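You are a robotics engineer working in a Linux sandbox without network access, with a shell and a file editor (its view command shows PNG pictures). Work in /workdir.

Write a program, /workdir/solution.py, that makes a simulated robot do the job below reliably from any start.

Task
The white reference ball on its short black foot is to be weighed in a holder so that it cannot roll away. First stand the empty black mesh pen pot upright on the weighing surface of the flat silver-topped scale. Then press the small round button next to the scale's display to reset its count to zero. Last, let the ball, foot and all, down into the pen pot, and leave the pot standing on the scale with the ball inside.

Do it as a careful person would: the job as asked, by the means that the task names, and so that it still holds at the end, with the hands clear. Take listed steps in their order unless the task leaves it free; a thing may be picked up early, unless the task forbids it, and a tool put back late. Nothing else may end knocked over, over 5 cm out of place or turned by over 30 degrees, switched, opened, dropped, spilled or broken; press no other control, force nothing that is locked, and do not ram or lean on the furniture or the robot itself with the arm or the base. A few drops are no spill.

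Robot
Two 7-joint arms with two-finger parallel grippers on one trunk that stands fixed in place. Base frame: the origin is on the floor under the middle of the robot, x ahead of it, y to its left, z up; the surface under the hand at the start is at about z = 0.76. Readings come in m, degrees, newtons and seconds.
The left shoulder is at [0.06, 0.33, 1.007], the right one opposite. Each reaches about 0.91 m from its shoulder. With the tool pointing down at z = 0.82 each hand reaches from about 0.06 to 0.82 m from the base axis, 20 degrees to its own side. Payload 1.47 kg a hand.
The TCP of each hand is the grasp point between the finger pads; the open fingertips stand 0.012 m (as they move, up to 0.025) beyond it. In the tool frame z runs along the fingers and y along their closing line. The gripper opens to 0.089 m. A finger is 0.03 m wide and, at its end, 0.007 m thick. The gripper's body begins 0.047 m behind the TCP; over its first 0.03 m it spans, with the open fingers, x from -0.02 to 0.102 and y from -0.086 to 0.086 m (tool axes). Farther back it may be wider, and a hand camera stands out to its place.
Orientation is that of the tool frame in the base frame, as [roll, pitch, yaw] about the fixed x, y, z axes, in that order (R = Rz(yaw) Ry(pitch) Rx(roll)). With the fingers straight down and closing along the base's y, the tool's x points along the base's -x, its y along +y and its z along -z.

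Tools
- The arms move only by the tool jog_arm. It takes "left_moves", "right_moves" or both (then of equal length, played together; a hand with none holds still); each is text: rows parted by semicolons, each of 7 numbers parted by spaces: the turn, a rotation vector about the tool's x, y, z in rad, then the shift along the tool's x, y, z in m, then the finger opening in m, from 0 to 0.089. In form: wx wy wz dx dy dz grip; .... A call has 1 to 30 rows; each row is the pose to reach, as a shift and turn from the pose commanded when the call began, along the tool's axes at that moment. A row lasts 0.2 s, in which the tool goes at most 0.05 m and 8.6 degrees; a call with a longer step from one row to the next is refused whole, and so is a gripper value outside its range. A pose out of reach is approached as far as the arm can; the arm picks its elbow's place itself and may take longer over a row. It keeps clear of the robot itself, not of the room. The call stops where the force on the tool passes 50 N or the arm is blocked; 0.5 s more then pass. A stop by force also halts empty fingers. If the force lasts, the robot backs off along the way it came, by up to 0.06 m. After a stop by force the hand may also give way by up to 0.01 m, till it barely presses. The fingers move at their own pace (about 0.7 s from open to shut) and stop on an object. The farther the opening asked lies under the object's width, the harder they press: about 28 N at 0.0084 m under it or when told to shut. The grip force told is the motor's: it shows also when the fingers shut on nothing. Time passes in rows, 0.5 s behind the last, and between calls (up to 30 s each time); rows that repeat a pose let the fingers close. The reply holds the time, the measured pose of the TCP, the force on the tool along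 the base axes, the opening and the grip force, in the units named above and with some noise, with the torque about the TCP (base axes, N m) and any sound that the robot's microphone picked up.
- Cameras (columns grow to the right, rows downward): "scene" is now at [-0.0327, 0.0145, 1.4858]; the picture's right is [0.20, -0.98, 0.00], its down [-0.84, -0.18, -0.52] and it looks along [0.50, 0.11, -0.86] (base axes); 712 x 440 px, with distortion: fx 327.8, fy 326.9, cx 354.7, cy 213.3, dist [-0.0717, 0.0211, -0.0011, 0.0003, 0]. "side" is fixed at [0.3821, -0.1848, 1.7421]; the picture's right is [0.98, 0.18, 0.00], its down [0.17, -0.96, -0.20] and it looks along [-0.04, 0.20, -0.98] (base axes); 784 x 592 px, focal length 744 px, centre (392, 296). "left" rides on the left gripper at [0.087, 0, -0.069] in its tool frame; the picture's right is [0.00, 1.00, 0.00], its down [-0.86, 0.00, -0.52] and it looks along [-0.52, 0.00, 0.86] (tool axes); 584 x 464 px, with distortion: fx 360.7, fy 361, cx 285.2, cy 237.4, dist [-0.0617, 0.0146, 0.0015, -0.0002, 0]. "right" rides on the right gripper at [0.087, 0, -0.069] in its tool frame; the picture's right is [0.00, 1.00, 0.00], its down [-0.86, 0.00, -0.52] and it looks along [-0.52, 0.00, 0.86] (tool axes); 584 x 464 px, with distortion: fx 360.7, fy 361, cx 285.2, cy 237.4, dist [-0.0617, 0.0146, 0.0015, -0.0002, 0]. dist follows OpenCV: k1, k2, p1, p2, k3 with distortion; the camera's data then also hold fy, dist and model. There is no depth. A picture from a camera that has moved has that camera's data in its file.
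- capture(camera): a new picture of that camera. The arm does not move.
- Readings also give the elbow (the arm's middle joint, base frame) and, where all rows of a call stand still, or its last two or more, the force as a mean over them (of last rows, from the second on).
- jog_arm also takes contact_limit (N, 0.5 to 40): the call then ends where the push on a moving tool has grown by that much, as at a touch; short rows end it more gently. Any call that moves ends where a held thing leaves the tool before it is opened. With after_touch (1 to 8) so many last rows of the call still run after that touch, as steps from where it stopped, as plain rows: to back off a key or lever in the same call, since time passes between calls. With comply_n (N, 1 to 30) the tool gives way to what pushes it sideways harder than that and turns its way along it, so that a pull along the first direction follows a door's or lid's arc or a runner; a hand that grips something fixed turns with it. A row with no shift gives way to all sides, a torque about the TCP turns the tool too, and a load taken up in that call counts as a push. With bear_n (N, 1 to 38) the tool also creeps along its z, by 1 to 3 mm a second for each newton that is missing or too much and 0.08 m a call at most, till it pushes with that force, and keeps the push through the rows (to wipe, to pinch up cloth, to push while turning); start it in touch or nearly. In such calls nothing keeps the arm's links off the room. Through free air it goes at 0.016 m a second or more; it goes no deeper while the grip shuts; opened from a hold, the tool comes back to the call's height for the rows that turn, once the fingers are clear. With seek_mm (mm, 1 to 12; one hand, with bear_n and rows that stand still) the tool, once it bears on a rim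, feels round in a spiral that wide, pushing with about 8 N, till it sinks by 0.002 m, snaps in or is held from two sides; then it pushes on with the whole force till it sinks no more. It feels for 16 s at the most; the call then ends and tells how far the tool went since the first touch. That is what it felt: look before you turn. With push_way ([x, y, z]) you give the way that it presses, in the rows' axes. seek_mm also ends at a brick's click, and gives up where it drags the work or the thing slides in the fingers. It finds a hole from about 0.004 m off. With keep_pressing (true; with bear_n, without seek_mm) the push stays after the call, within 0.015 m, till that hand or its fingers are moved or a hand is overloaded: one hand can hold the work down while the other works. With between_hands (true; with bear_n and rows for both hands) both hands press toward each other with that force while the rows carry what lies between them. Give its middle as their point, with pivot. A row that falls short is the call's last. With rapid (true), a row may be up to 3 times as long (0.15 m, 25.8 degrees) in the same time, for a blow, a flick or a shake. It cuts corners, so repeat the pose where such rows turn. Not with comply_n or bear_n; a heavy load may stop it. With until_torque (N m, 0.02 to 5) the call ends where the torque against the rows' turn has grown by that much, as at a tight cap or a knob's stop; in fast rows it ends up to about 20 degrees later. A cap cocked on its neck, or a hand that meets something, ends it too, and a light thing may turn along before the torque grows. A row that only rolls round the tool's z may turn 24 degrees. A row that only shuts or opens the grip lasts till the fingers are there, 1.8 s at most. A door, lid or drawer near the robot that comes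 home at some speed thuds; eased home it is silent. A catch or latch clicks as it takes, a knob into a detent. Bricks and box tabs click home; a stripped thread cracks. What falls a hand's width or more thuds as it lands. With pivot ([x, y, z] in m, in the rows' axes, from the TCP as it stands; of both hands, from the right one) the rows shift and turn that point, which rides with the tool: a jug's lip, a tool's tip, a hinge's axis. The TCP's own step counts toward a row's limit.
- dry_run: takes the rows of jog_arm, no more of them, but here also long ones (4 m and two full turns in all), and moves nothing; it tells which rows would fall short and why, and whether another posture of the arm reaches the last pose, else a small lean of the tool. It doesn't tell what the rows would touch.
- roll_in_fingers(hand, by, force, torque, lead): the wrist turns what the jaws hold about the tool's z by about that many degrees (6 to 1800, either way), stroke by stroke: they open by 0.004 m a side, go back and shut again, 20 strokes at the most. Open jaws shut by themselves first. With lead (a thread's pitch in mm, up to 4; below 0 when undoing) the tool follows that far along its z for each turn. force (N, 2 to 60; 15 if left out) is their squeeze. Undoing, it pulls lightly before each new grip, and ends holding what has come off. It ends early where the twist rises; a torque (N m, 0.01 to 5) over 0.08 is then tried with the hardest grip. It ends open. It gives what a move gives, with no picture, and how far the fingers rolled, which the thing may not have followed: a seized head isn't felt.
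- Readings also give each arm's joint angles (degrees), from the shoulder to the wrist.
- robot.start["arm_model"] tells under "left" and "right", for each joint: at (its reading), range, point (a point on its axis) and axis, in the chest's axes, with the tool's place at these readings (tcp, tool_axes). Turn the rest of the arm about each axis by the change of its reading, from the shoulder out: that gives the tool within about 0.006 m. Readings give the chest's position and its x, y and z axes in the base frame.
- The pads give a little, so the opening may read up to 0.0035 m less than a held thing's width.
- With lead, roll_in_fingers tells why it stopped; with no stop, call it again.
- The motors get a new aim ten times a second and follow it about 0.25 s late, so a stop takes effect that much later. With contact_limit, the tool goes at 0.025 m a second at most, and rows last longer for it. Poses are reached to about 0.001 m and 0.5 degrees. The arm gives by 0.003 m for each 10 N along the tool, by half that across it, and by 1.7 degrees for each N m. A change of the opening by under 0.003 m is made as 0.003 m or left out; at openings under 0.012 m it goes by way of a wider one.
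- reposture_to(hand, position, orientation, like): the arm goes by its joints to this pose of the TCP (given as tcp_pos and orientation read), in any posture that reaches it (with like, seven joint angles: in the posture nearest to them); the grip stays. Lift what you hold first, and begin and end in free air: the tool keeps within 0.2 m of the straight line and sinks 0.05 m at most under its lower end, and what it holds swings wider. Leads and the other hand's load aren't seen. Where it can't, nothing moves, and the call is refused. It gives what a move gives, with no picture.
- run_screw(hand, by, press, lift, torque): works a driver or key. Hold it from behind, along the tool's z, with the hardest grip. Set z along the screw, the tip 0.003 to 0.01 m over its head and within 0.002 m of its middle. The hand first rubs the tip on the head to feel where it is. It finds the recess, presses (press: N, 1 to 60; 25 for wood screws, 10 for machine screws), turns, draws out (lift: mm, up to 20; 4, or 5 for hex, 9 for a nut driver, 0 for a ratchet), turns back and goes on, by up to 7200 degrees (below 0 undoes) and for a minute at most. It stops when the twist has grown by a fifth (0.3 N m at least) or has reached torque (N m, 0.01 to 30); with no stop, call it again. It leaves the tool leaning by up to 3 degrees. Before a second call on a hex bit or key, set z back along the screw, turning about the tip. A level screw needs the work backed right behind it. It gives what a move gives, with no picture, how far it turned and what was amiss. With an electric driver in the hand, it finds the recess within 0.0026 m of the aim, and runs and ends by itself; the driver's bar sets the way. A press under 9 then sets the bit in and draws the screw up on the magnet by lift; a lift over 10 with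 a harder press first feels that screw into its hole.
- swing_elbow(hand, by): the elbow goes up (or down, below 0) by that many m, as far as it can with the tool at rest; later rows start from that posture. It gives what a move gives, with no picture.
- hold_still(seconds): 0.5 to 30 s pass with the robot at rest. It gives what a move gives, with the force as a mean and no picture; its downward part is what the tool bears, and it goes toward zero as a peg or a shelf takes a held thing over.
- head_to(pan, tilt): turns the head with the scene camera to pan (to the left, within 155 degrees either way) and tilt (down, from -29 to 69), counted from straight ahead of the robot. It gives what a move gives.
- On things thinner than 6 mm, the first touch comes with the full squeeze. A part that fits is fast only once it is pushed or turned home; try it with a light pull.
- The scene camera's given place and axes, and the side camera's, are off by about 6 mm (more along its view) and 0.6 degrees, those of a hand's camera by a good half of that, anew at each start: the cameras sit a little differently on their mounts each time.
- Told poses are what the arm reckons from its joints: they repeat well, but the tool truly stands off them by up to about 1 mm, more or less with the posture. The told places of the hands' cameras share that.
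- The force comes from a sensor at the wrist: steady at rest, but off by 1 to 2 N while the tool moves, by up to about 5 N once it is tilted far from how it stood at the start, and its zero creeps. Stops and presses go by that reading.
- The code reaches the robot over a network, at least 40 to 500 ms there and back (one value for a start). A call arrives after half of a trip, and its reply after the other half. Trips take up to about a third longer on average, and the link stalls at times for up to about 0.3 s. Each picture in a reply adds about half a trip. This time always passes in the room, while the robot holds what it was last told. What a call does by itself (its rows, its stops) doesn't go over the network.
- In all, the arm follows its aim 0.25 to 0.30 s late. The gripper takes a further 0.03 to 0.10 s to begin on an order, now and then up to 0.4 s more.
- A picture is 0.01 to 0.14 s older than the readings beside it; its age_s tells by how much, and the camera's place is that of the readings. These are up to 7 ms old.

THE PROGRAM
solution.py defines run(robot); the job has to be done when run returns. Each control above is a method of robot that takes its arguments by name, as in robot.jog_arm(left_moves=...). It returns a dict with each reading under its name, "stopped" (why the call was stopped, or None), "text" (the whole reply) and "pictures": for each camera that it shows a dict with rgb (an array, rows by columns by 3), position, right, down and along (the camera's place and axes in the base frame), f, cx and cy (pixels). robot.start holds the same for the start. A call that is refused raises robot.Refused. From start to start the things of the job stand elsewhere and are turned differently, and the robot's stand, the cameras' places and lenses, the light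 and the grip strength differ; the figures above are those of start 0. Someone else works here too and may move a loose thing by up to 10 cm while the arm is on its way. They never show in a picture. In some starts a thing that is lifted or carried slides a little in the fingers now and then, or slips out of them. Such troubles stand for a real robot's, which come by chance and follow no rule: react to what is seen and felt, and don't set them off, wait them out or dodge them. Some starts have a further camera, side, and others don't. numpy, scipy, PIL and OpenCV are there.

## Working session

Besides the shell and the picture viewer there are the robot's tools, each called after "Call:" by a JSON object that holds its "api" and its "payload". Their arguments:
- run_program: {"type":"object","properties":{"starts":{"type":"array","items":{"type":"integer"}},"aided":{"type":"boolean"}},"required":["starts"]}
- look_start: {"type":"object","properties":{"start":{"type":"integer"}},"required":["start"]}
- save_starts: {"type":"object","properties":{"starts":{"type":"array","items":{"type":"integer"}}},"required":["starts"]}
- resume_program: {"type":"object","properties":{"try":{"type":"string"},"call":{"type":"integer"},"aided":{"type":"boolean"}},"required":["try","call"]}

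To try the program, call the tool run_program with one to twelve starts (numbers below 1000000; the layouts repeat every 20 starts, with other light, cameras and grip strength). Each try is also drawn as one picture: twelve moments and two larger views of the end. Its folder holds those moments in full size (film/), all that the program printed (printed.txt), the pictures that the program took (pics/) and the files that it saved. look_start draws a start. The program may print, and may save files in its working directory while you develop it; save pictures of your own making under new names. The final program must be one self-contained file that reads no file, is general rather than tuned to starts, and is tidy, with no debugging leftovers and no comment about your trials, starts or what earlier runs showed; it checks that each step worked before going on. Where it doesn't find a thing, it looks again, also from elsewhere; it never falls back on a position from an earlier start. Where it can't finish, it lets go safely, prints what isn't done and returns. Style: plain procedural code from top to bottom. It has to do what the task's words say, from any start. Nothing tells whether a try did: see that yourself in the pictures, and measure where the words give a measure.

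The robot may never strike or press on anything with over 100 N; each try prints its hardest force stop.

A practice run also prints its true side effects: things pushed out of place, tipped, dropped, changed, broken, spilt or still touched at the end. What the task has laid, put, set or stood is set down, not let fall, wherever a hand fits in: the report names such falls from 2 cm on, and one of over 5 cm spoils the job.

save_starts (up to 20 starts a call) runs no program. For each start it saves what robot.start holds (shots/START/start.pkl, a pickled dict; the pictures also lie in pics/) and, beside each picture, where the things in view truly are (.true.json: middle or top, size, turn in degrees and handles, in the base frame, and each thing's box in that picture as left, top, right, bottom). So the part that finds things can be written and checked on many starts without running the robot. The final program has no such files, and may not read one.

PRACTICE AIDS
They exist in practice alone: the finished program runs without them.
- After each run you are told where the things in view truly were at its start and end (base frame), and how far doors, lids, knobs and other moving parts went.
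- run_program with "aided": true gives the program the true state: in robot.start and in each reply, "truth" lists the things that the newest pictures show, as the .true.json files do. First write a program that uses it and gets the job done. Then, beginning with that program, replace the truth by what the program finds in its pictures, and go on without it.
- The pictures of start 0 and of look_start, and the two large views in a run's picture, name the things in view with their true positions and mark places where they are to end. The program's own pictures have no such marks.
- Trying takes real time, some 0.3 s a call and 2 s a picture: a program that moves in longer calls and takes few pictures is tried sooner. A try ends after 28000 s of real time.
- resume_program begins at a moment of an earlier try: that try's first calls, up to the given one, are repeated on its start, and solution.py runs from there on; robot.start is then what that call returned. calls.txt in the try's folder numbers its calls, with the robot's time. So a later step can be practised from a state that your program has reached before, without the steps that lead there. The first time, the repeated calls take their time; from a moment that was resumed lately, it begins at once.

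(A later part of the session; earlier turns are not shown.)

Call:
{"api": "run_program", "payload": {"starts": [57,58,59,60,61,63,64,65], "aided": true}}

```text
start 57: the program ran to its end; ended at 322 s after 163 calls; force stops 0; side effects: none; picture: runs/020_start57/film.png
truly, at the start (base frame, m): pen pot middle [0.432, -0.157, 0.809], turned -44.0 degrees; bench scale pan top [0.488, 0.0, 0.778], turned -90.0 degrees; bench scale tare button middle [0.384, -0.055, 0.779], slid to -0.0 (shut 0.0, open 0.002); reference sphere middle [0.433, 0.27, 0.789], turned 39.0 degrees; bench scale middle [0.47, 0.0, 0.769], turned -90.0 degrees
truly, at the end (base frame, m): pen pot middle [0.492, -0.019, 0.827], turned -44.0 degrees; bench scale pan top [0.488, 0.0, 0.778], turned -90.0 degrees; bench scale tare button middle [0.384, -0.055, 0.779], slid to -0.0 (shut 0.0, open 0.002); reference sphere middle [0.493, -0.02, 0.811], turned 51.0 degrees; bench scale middle [0.47, 0.0, 0.769], turned -90.0 degrees; broken bronze impeller middle [0.645, -0.23, 0.774], turned -90.0 degrees; cast bracket middle [0.65, -0.125, 0.785], turned -70.0 degrees
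truly, parts that move: bench scale tare button slides from 0 (shut) to 2 (open) mm: -0 at the start, -0 to 1.4 on the way, -0 at the end; scan button slides from 0 (shut) to 3 (open) mm: -0 at the start, -0 to -0 on the way, -0 at the end
Done: the pot stands on the zeroed scale with the ball inside.

start 58: the program ran to its end; ended at 285 s after 137 calls; force stops 0; side effects: none; picture: runs/020_start58/film.png
truly, at the start (base frame, m): pen pot middle [0.443, -0.165, 0.809], turned 168.0 degrees; bench scale pan top [0.588, 0.05, 0.778], turned -90.0 degrees; bench scale tare button middle [0.484, -0.005, 0.779], slid to -0.0 (shut 0.0, open 0.002); reference sphere middle [0.544, 0.195, 0.789], turned 88.0 degrees; bench scale middle [0.57, 0.05, 0.769], turned -90.0 degrees
truly, at the end (base frame, m): pen pot middle [0.586, 0.047, 0.827], turned 167.0 degrees; bench scale pan top [0.588, 0.05, 0.778], turned -90.0 degrees; bench scale tare button middle [0.484, -0.005, 0.779], slid to -0.0 (shut 0.0, open 0.002); reference sphere middle [0.587, 0.047, 0.811], turned -15.0 degrees; bench scale middle [0.57, 0.05, 0.769], turned -90.0 degrees
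truly, parts that move: bench scale tare button slides from 0 (shut) to 2 (open) mm: -0 at the start, -0 to 1.5 on the way, -0 at the end; scan button slides from 0 (shut) to 3 (open) mm: -0 at the start, -0 to -0 on the way, -0 at the end
Done: the pot stands on the zeroed scale with the ball inside.

start 59: the program ran to its end; ended at 326 s after 181 calls; force stops 0; side effects: none; picture: runs/020_start59/film.png
truly, at the start (base frame, m): pen pot middle [0.488, -0.272, 0.809], turned -115.0 degrees; bench scale pan top [0.538, 0.05, 0.778], turned -90.0 degrees; bench scale tare button middle [0.434, -0.005, 0.779], slid to -0.0 (shut 0.0, open 0.002); reference sphere middle [0.603, 0.174, 0.789], turned 27.0 degrees; bench scale middle [0.52, 0.05, 0.769], turned -90.0 degrees; broken bronze impeller middle [0.695, -0.18, 0.774], turned -90.0 degrees; nylon gear middle [0.7, -0.28, 0.773], turned -90.0 degrees; cast bracket middle [0.7, -0.075, 0.785], turned -70.0 degrees
truly, at the end (base frame, m): pen pot middle [0.54, 0.046, 0.827], turned -120.0 degrees; bench scale pan top [0.538, 0.05, 0.778], turned -90.0 degrees; bench scale tare button middle [0.434, -0.005, 0.779], slid to -0.0 (shut 0.0, open 0.002); reference sphere middle [0.541, 0.045, 0.811], turned -33.0 degrees; bench scale middle [0.52, 0.05, 0.769], turned -90.0 degrees
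truly, parts that move: bench scale tare button slides from 0 (shut) to 2 (open) mm: -0 at the start, -0 to 1.4 on the way, -0 at the end; scan button slides from 0 (shut) to 3 (open) mm: -0 at the start, -0 to -0 on the way, -0 at the end
Done: the pot stands on the zeroed scale with the ball inside.

start 60: the program ran to its end; ended at 284 s after 163 calls; force stops 0; side effects: none; picture: runs/020_start60/film.png
truly, at the start (base frame, m): pen pot middle [0.507, -0.192, 0.809], turned -132.0 degrees; bench scale pan top [0.538, 0.0, 0.778], turned -90.0 degrees; bench scale tare button middle [0.434, -0.055, 0.779], slid to -0.0 (shut 0.0, open 0.002); reference sphere middle [0.382, 0.131, 0.789], turned -138.0 degrees; bench scale middle [0.52, 0.0, 0.769], turned -90.0 degrees
truly, at the end (base frame, m): pen pot middle [0.536, -0.003, 0.827], turned -132.0 degrees; bench scale pan top [0.538, 0.0, 0.778], turned -90.0 degrees; bench scale tare button middle [0.434, -0.055, 0.779], slid to -0.0 (shut 0.0, open 0.002); reference sphere middle [0.534, -0.005, 0.811], turned 124.0 degrees; bench scale middle [0.52, 0.0, 0.769], turned -90.0 degrees
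truly, parts that move: bench scale tare button slides from 0 (shut) to 2 (open) mm: -0 at the start, -0 to 1.5 on the way, -0 at the end; scan button slides from 0 (shut) to 3 (open) mm: -0 at the start, -0 to -0 on the way, -0 at the end
Done: the pot stands on the zeroed scale with the ball inside.

start 61: the program ran to its end; ended at 307 s after 142 calls; force stops 0; side effects: none; picture: runs/020_start61/film.png
truly, at the start (base frame, m): pen pot middle [0.493, -0.311, 0.809], turned 174.0 degrees; bench scale pan top [0.488, -0.05, 0.778], turned -90.0 degrees; bench scale tare button middle [0.384, -0.105, 0.779], slid to -0.0 (shut 0.0, open 0.002); reference sphere middle [0.462, 0.14, 0.789], turned -124.0 degrees; bench scale middle [0.47, -0.05, 0.769], turned -90.0 degrees
truly, at the end (base frame, m): pen pot middle [0.484, -0.046, 0.827], turned 174.0 degrees; bench scale pan top [0.488, -0.05, 0.778], turned -90.0 degrees; bench scale tare button middle [0.384, -0.105, 0.779], slid to -0.0 (shut 0.0, open 0.002); reference sphere middle [0.485, -0.046, 0.811], turned 154.0 degrees; bench scale middle [0.47, -0.05, 0.769], turned -90.0 degrees; cast bracket middle [0.65, -0.175, 0.785], turned -70.0 degrees; broken bronze impeller middle [0.645, -0.28, 0.774], turned -90.0 degrees
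truly, parts that move: bench scale tare button slides from 0 (shut) to 2 (open) mm: -0 at the start, -0 to 1.5 on the way, -0 at the end; scan button slides from 0 (shut) to 3 (open) mm: -0 at the start, -0 to -0 on the way, -0 at the end
Done: the pot stands on the zeroed scale with the ball inside.

start 63: the program ran to its end; ended at 313 s after 175 calls; force stops 0; side effects: none; picture: runs/020_start63/film.png
truly, at the start (base frame, m): pen pot middle [0.404, -0.389, 0.809], turned 132.0 degrees; bench scale pan top [0.538, -0.05, 0.778], turned -90.0 degrees; bench scale tare button middle [0.434, -0.105, 0.779], slid to -0.0 (shut 0.0, open 0.002); reference sphere middle [0.553, 0.321, 0.789], turned 37.0 degrees; bench scale middle [0.52, -0.05, 0.769], turned -90.0 degrees
truly, at the end (base frame, m): pen pot middle [0.539, -0.049, 0.827], turned 133.0 degrees; bench scale pan top [0.538, -0.05, 0.778], turned -90.0 degrees; bench scale tare button middle [0.434, -0.105, 0.779], slid to -0.0 (shut 0.0, open 0.002); reference sphere middle [0.536, -0.051, 0.811], turned -113.0 degrees; bench scale middle [0.52, -0.05, 0.769], turned -90.0 degrees
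truly, parts that move: bench scale tare button slides from 0 (shut) to 2 (open) mm: -0 at the start, -0 to 1.4 on the way, -0 at the end; scan button slides from 0 (shut) to 3 (open) mm: -0 at the start, -0 to -0 on the way, -0 at the end
Done: the pot stands on the zeroed scale with the ball inside.

start 64: the program ran to its end; ended at 528 s after 246 calls; force stops 0; side effects: none; picture: runs/020_start64/film.png
truly, at the start (base frame, m): pen pot middle [0.417, -0.345, 0.809], turned 142.0 degrees; bench scale pan top [0.538, 0.0, 0.778], turned -90.0 degrees; bench scale tare button middle [0.434, -0.055, 0.779], slid to -0.0 (shut 0.0, open 0.002); reference sphere middle [0.403, 0.232, 0.789], turned -166.0 degrees; bench scale middle [0.52, 0.0, 0.769], turned -90.0 degrees
truly, at the end (base frame, m): pen pot middle [0.537, 0.001, 0.827], turned 142.0 degrees; bench scale pan top [0.538, 0.0, 0.778], turned -90.0 degrees; bench scale tare button middle [0.434, -0.055, 0.779], slid to -0.0 (shut 0.0, open 0.002); reference sphere middle [0.539, -0.003, 0.811], turned 108.0 degrees; bench scale middle [0.52, 0.0, 0.769], turned -90.0 degrees
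truly, parts that move: bench scale tare button slides from 0 (shut) to 2 (open) mm: -0 at the start, -0 to 1.5 on the way, -0 at the end; scan button slides from 0 (shut) to 3 (open) mm: -0 at the start, -0 to -0 on the way, -0 at the end
Done: the pot stands on the zeroed scale with the ball inside.

start 65: the program ran to its end; ended at 253 s after 137 calls; force stops 0; side effects: none; picture: runs/020_start65/film.png
truly, at the start (base frame, m): pen pot middle [0.461, -0.227, 0.809], turned -150.0 degrees; bench scale pan top [0.488, 0.05, 0.778], turned -90.0 degrees; bench scale tare button middle [0.384, -0.005, 0.779], slid to -0.0 (shut 0.0, open 0.002); reference sphere middle [0.336, 0.274, 0.789], turned 15.0 degrees; bench scale middle [0.47, 0.05, 0.769], turned -90.0 degrees; broken bronze impeller middle [0.645, -0.18, 0.774], turned -90.0 degrees; nylon gear middle [0.65, -0.28, 0.773], turned -90.0 degrees; cast bracket middle [0.65, -0.075, 0.785], turned -70.0 degrees
truly, at the end (base frame, m): pen pot middle [0.489, 0.051, 0.827], turned -150.0 degrees; bench scale pan top [0.488, 0.05, 0.778], turned -90.0 degrees; bench scale tare button middle [0.384, -0.005, 0.779], slid to -0.0 (shut 0.0, open 0.002); reference sphere middle [0.489, 0.047, 0.811], turned -114.0 degrees; bench scale middle [0.47, 0.05, 0.769], turned -90.0 degrees; broken bronze impeller middle [0.645, -0.18, 0.774], turned -90.0 degrees; nylon gear middle [0.65, -0.28, 0.773], turned -90.0 degrees
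truly, parts that move: bench scale tare button slides from 0 (shut) to 2 (open) mm: -0 at the start, -0 to 1.4 on the way, -0 at the end; scan button slides from 0 (shut) to 3 (open) mm: -0 at the start, -0 to -0 on the way, -0 at the end
Done: the pot stands on the zeroed scale with the ball inside.
```

```bash
cd /workdir; ls; ls dev; cat dev/lg.sh; cat dev/build.sh
```

```text
__pycache__
dev
pics
runs
shots
solution.py
start0
tmp
acc.py
acc2.py
b1.py
b2.py
b3.py
b4.py
b5.pk
b5.py
b6.py
b6_set.pk
base.py
build.sh
core0.py
e1.py
e2.py
e3.py
e4.py
final.py
fingers.py
fitdims.py
h.py
lg.sh
m1.py
m2.py
m3.py
m4.py
m5.py
m6.py
models.py
montage.py
mp.py
ov.py
p0_head.py
p1_vision.py
p2_search.py
p3_motion.py
p4_steps.py
p9_dev.py
scan.py
t.py
t1.py
t2.py
v1.py
vis.py
x_drop.py
x_reach.py
x_wedge.py
#!/bin/bash
# lg.sh dir [from-pattern]
awk -v p="${2:-.}" '$0~p{f=1} f' /workdir/runs/$1/log.txt | grep "TRUTH\|REPOST\|rake\|<<< insp\|<<< grip None\|<<< depth\|<<< plan_grasp\|>>>\|confirm\|plan_carry\|FALSE\|search ball 2 0.045\|<<< ball_in\|<<< disp" | cut -c1-${3:-150}
#!/bin/bash
cd /workdir/dev
cat p0_head.py p1_vision.py p2_search.py p3_motion.py p4_steps.py > final.py
if [ "$1" = final ]; then cp final.py ../solution.py; else cat final.py p9_dev.py "$@" > ../solution.py; fi
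python -m py_compile ../solution.py && wc -l final.py
```

```bash
cd /workdir; ./dev/lg.sh 020_start57 DROPPED 2>&1 | head -150
```

```text
 132.8 >>> set_down
 147.3    TRUTH pen pot [0.492, -0.019, 0.827] tilt 0
 147.3    TRUTH reference sphere [0.532, 0.161, 0.775] tilt 92
 147.3 >>> lower_ball
 174.0   search ball 2 0.045 True fit 0.37 [ 0.5335  0.1452  0.7732 -0.0852 -0.9944 -0.0626] err [ 2.8 -0.9 -0.9] tilt 94/92 2.4s
 174.0 <<< inspect True
 174.0 <<< plan_grasp [ 0.5335  0.1456  0.7903 -0.0245  0.0021  1.4854]
 182.8   confirm ball fit 0.46 moved [-1.5  2.2] err [1.3 1.3 0.7] tilt 94/92
 184.4   confirm ball fit 0.45 moved [-0.1 -0.5] err [1.2 0.9 0.7] tilt 94/92
 190.1 <<< depth_in_hand 0.005500000000000012
 190.1 plan_carry [array([ 0.532,  0.147,  0.82 , -1.304,  0.011, 85.101]), array([ 0.489,  0.148,  0.82 , -1.304,  0.011, 85.101])]
 196.8 >>> set_down
 200.0 move l [0.4901 0.1465 0.7903] [-0.  1. 10.] miss [ 0.7  0.4 10.3] lim 3 F [0.5, 0.2, 0.0] w 0.029 j [  51   19  -28  128   16   37 -158] FALSE 
 206.7    TRUTH reference sphere [0.503, 0.148, 0.775] tilt 92
 206.7 >>> lower_ball
 229.2   search ball 2 0.045 True fit 0.54 [ 0.4908  0.1452  0.7729 -0.9878 -0.1541 -0.0232] err [ 2.6 -0.5 -1.8] tilt 91/92 2.6s
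 229.2 <<< inspect True
 229.2 <<< plan_grasp [ 0.4853  0.1443  0.7899  0.0574 -0.3678  0.1548]
 236.4   confirm ball fit 0.57 moved [-1.3  0.7] err [1.3 0.3 0.8] tilt 91/92
 238.2   confirm ball fit 0.41 moved [-0.1  0.2] err [1.2 0.5 0.8] tilt 91/92
 243.5 <<< depth_in_hand 0.00350000000000001
 243.5 plan_carry [array([  0.484,   0.146,   0.84 ,   3.323, -21.039,   8.719]), array([  0.484,   0.146,   0.84 ,   3.323, -21.039,   8.719])]
 251.7 >>> set_down
 254.8 move l [0.4907 0.1598 0.8099] [-70.   8.  83.] miss [ 0.2 -0.6 29.9] lim 3 F [0.1, -0.4, -0.4] w 0.029 j [  14   34  -22  121   77   87 -156] F
 264.2    TRUTH reference sphere [0.488, 0.145, 0.789] tilt 0
 264.2 >>> lower_ball
 276.1 <<< inspect True
 276.1 <<< plan_grasp [ 0.4883  0.1437  0.82    0.     -0.      0.    ]
 280.2   confirm ball fit 0.44 moved [-0.2  0.7] err [ 0.2 -0.6  0.5] tilt 0/0
 281.9   confirm ball fit 0.46 moved [-0.5  0.5] err [-0.3 -0.1  0.5] tilt 0/0
 287.5 <<< depth_in_hand -0.000999999999999994
 287.5 plan_carry [array([0.487, 0.145, 0.85 , 0.   , 0.   , 0.3  ]), array([0.487, 0.145, 0.85 , 0.   , 0.   , 0.3  ])]
 289.6    TRUTH reference sphere [0.488, 0.145, 0.819] tilt 0
 289.6 <<< depth_in_hand -0.000999999999999994
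 293.5    TRUTH reference sphere [0.488, -0.023, 0.923] tilt 0
 293.5   confirm pot fit 0.26 moved [3.5 3.1] err [ 0.1 -0.2  0. ] tilt 0/0
 298.9 move l [ 0.4924 -0.019   0.8538] [-0. -0.  0.] miss [ 0.3  0.2 10.3] lim 2 F [-0.1, -0.1, 0.4] w 0.0297 j [  35   24    4  105   -2   51 -139] 
 306.3    TRUTH reference sphere [0.493, -0.02, 0.811] tilt 0
 322.3 <<< ball_in_pot True
```

```bash
cd /workdir; ./dev/lg.sh 020_start57 . 200 2>&1 | head -60; cat dev/x_drop.py
```

```text
   2.9 REPOSTURE left [57.6, -35.2, -25.8, 122.8, -14.4, 89.4, -143.9] [31.3, -30.8, -8.1, 123.2, -4.0, 87.2, -155.4] None
   6.0 REPOSTURE right [64.9, -37.1, -30.3, 122.4, -17.7, 90.8, -140.2] [31.0, -30.6, -7.8, 123.3, -3.9, 87.3, -155.5] None
   9.8 >>> stand_pot
  24.6 <<< inspect True
  24.6 <<< plan_grasp [ 0.4309 -0.1584  0.828   0.     -0.     -0.    ]
  29.1   confirm pot fit 0.52 moved [ 0.9 -0. ] err [-0.2 -1.4 -0. ] tilt 0/0
  30.9   confirm pot fit 0.47 moved [-0.4  0.5] err [-0.6 -0.9 -0. ] tilt 0/0
  37.2 <<< depth_in_hand 0.0015000000000000083
  37.2 plan_carry [array([ 0.431, -0.158,  0.858, -0.1  , -0.   ,  0.1  ]), array([ 0.431, -0.158,  0.858, -0.1  , -0.   ,  0.1  ])]
  40.8    TRUTH pen pot [0.486, -0.154, 0.839] tilt 0
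  40.8 <<< depth_in_hand -0.000999999999999994
  40.8   confirm scale fit 0.64 moved [0.4 0. ] err [-0.2 -4.  -0. ] tilt 90/0
  48.8    TRUTH pen pot [0.488, -0.003, 0.84] tilt 0
  48.8   confirm scale fit 0.60 moved [-0.1  0.4] err [-0.3 -3.7 -0. ] tilt 90/0
  48.8 >>> set_down
  51.6 move r [ 0.4874 -0.0038  0.8462] [-0. -0.  0.] miss [-0.4 -0.2 66.2] lim 3 F [0.4, -0.3, 0.4] w 0.0775 j [  38   21   -1  110    0   48 -143] FALSE stopped in row 7 (right hand): the force on t
  58.2    TRUTH pen pot [0.488, -0.003, 0.827] tilt 0
  58.2 >>> zero_scale
  71.0   confirm scale fit 0.47 moved [0.7 1.2] err [ 0.2 -2.3 -0. ] tilt 90/0
  75.7 move r [ 0.384  -0.0558  0.8031] [ 0. -0.  0.] miss [0.3 0.8 8.1] lim 8 F [-0.3, 0.1, 2.4] w 0.0 j [  36    8    5  138   -1   34 -139] FALSE stopped in row 10 (right hand): the force on the to
  81.0   confirm scale fit 0.46 moved [0.3 1.3] err [ 0.5 -1.  -0. ] tilt 90/0
  81.0 <<< display_shows_zero True
  85.1 >>> lower_ball
 100.1 <<< inspect True
 100.1 <<< plan_grasp [ 0.433   0.2691  0.82    0.     -0.      0.    ]
 105.5   confirm ball fit 0.47 moved [-0.3  0.8] err [-0.3 -0.1  0.5] tilt 0/0
 107.1   confirm ball fit 0.49 moved [-0.4  0.3] err [-0.6  0.2  0.5] tilt 0/0
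 112.7 <<< depth_in_hand -0.0014999999999999944
 125.9 move l [0.4606 0.1542 0.8349] [ 59.  -3. 268.] miss [ 1.3 -1.9  4.9] lim None F [-6.9, 1.8, 4.2] w 0.0297 j [ 51  35  -8 103 -36  88 148] FALSE 
 127.7 move l [0.4628 0.1551 0.8339] [ 60.  -3. 268.] miss [ 3.5 -1.  43.9] lim 2 F [-0.2, 0.0, -1.1] w 0.0297 j [ 52  36  -8 102 -37  89 148] FALSE stopped in row 2 (left hand): the force on the tool
 132.8 >>> set_down
 147.3    TRUTH pen pot [0.492, -0.019, 0.827] tilt 0
 147.3    TRUTH reference sphere [0.532, 0.161, 0.775] tilt 92
 147.3 >>> lower_ball
 174.0   search ball 2 0.045 True fit 0.37 [ 0.5335  0.1452  0.7732 -0.0852 -0.9944 -0.0626] err [ 2.8 -0.9 -0.9] tilt 94/92 2.4s
 174.0 <<< inspect True
 174.0 <<< plan_grasp [ 0.5335  0.1456  0.7903 -0.0245  0.0021  1.4854]
 182.8   confirm ball fit 0.46 moved [-1.5  2.2] err [1.3 1.3 0.7] tilt 94/92
 184.4   confirm ball fit 0.45 moved [-0.1 -0.5] err [1.2 0.9 0.7] tilt 94/92
 190.1 <<< depth_in_hand 0.005500000000000012
 190.1 plan_carry [array([ 0.532,  0.147,  0.82 , -1.304,  0.011, 85.101]), array([ 0.489,  0.148,  0.82 , -1.304,  0.011, 85.101])]
 196.8 >>> set_down
 200.0 move l [0.4901 0.1465 0.7903] [-0.  1. 10.] miss [ 0.7  0.4 10.3] lim 3 F [0.5, 0.2, 0.0] w 0.029 j [  51   19  -28  128   16   37 -158] FALSE stopped in row 12 (left hand): the force on the to
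 206.7    TRUTH reference sphere [0.503, 0.148, 0.775] tilt 92
 206.7 >>> lower_ball
 229.2   search ball 2 0.045 True fit 0.54 [ 0.4908  0.1452  0.7729 -0.9878 -0.1541 -0.0232] err [ 2.6 -0.5 -1.8] tilt 91/92 2.6s
 229.2 <<< inspect True
 229.2 <<< plan_grasp [ 0.4853  0.1443  0.7899  0.0574 -0.3678  0.1548]
 236.4   confirm ball fit 0.57 moved [-1.3  0.7] err [1.3 0.3 0.8] tilt 91/92
 238.2   confirm ball fit 0.41 moved [-0.1  0.2] err [1.2 0.5 0.8] tilt 91/92
 243.5 <<< depth_in_hand 0.00350000000000001
 243.5 plan_carry [array([  0.484,   0.146,   0.84 ,   3.323, -21.039,   8.719]), array([  0.484,   0.146,   0.84 ,   3.323, -21.039,   8.719])]
 251.7 >>> set_down
 254.8 move l [0.4907 0.1598 0.8099] [-70.   8.  83.] miss [ 0.2 -0.6 29.9] lim 3 F [0.1, -0.4, -0.4] w 0.029 j [  14   34  -22  121   77   87 -156] FALSE stopped in row 12 (left hand): the force on t
 264.2    TRUTH reference sphere [0.488, 0.145, 0.789] tilt 0
 264.2 >>> lower_ball
 276.1 <<< inspect True
 276.1 <<< plan_grasp [ 0.4883  0.1437  0.82    0.     -0.      0.    ]
 280.2   confirm ball fit 0.44 moved [-0.2  0.7] err [ 0.2 -0.6  0.5] tilt 0/0
 281.9   confirm ball fit 0.46 moved [-0.5  0.5] err [-0.3 -0.1  0.5] tilt 0/0

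_pc = plan_carry; _D = [0]
def plan_carry(job, hand, name, held, spot):
    if name == "ball" and _D[0] == 0:
        _D[0] = 1
        g = np.random.default_rng(int(abs(job["robot"].start["right_tcp_pos"][0] * 1e4 + job["robot"].start["left_tcp_pos"][1] * 1e4)))
        p = hand_pose(job, hand)
        p = at_height(p, 0.85); move(job, hand, p)
        p[:2] = spot[:2] + (-0.03, 0.01)
        a = g.uniform(-0.9, np.pi + 0.5); p[3:] = 0, 0, a + np.pi / 2 - 0.5
        move(job, hand, p)
        R = orientation(p) * Rotation.from_euler("y", 62, degrees=True)
        q = make_pose(hand, np.r_[p[:2], 0.83], R); move(job, hand, q)
        move(job, hand, at_height(q, 0.79), 0.003, limit=2)
        set_fingers(job, hand, 0.05); move(job, hand, at_height(hand_pose(job, hand), 0.9)); set_fingers(job, hand, 0.025)
        _log("DROPPED")
        return None
    r = _pc(job, hand, name, held, spot); _log("plan_carry", r and [np.r_[x[:3], np.degrees(x[3:])].round(3) for x in r[:2]]); return r
```

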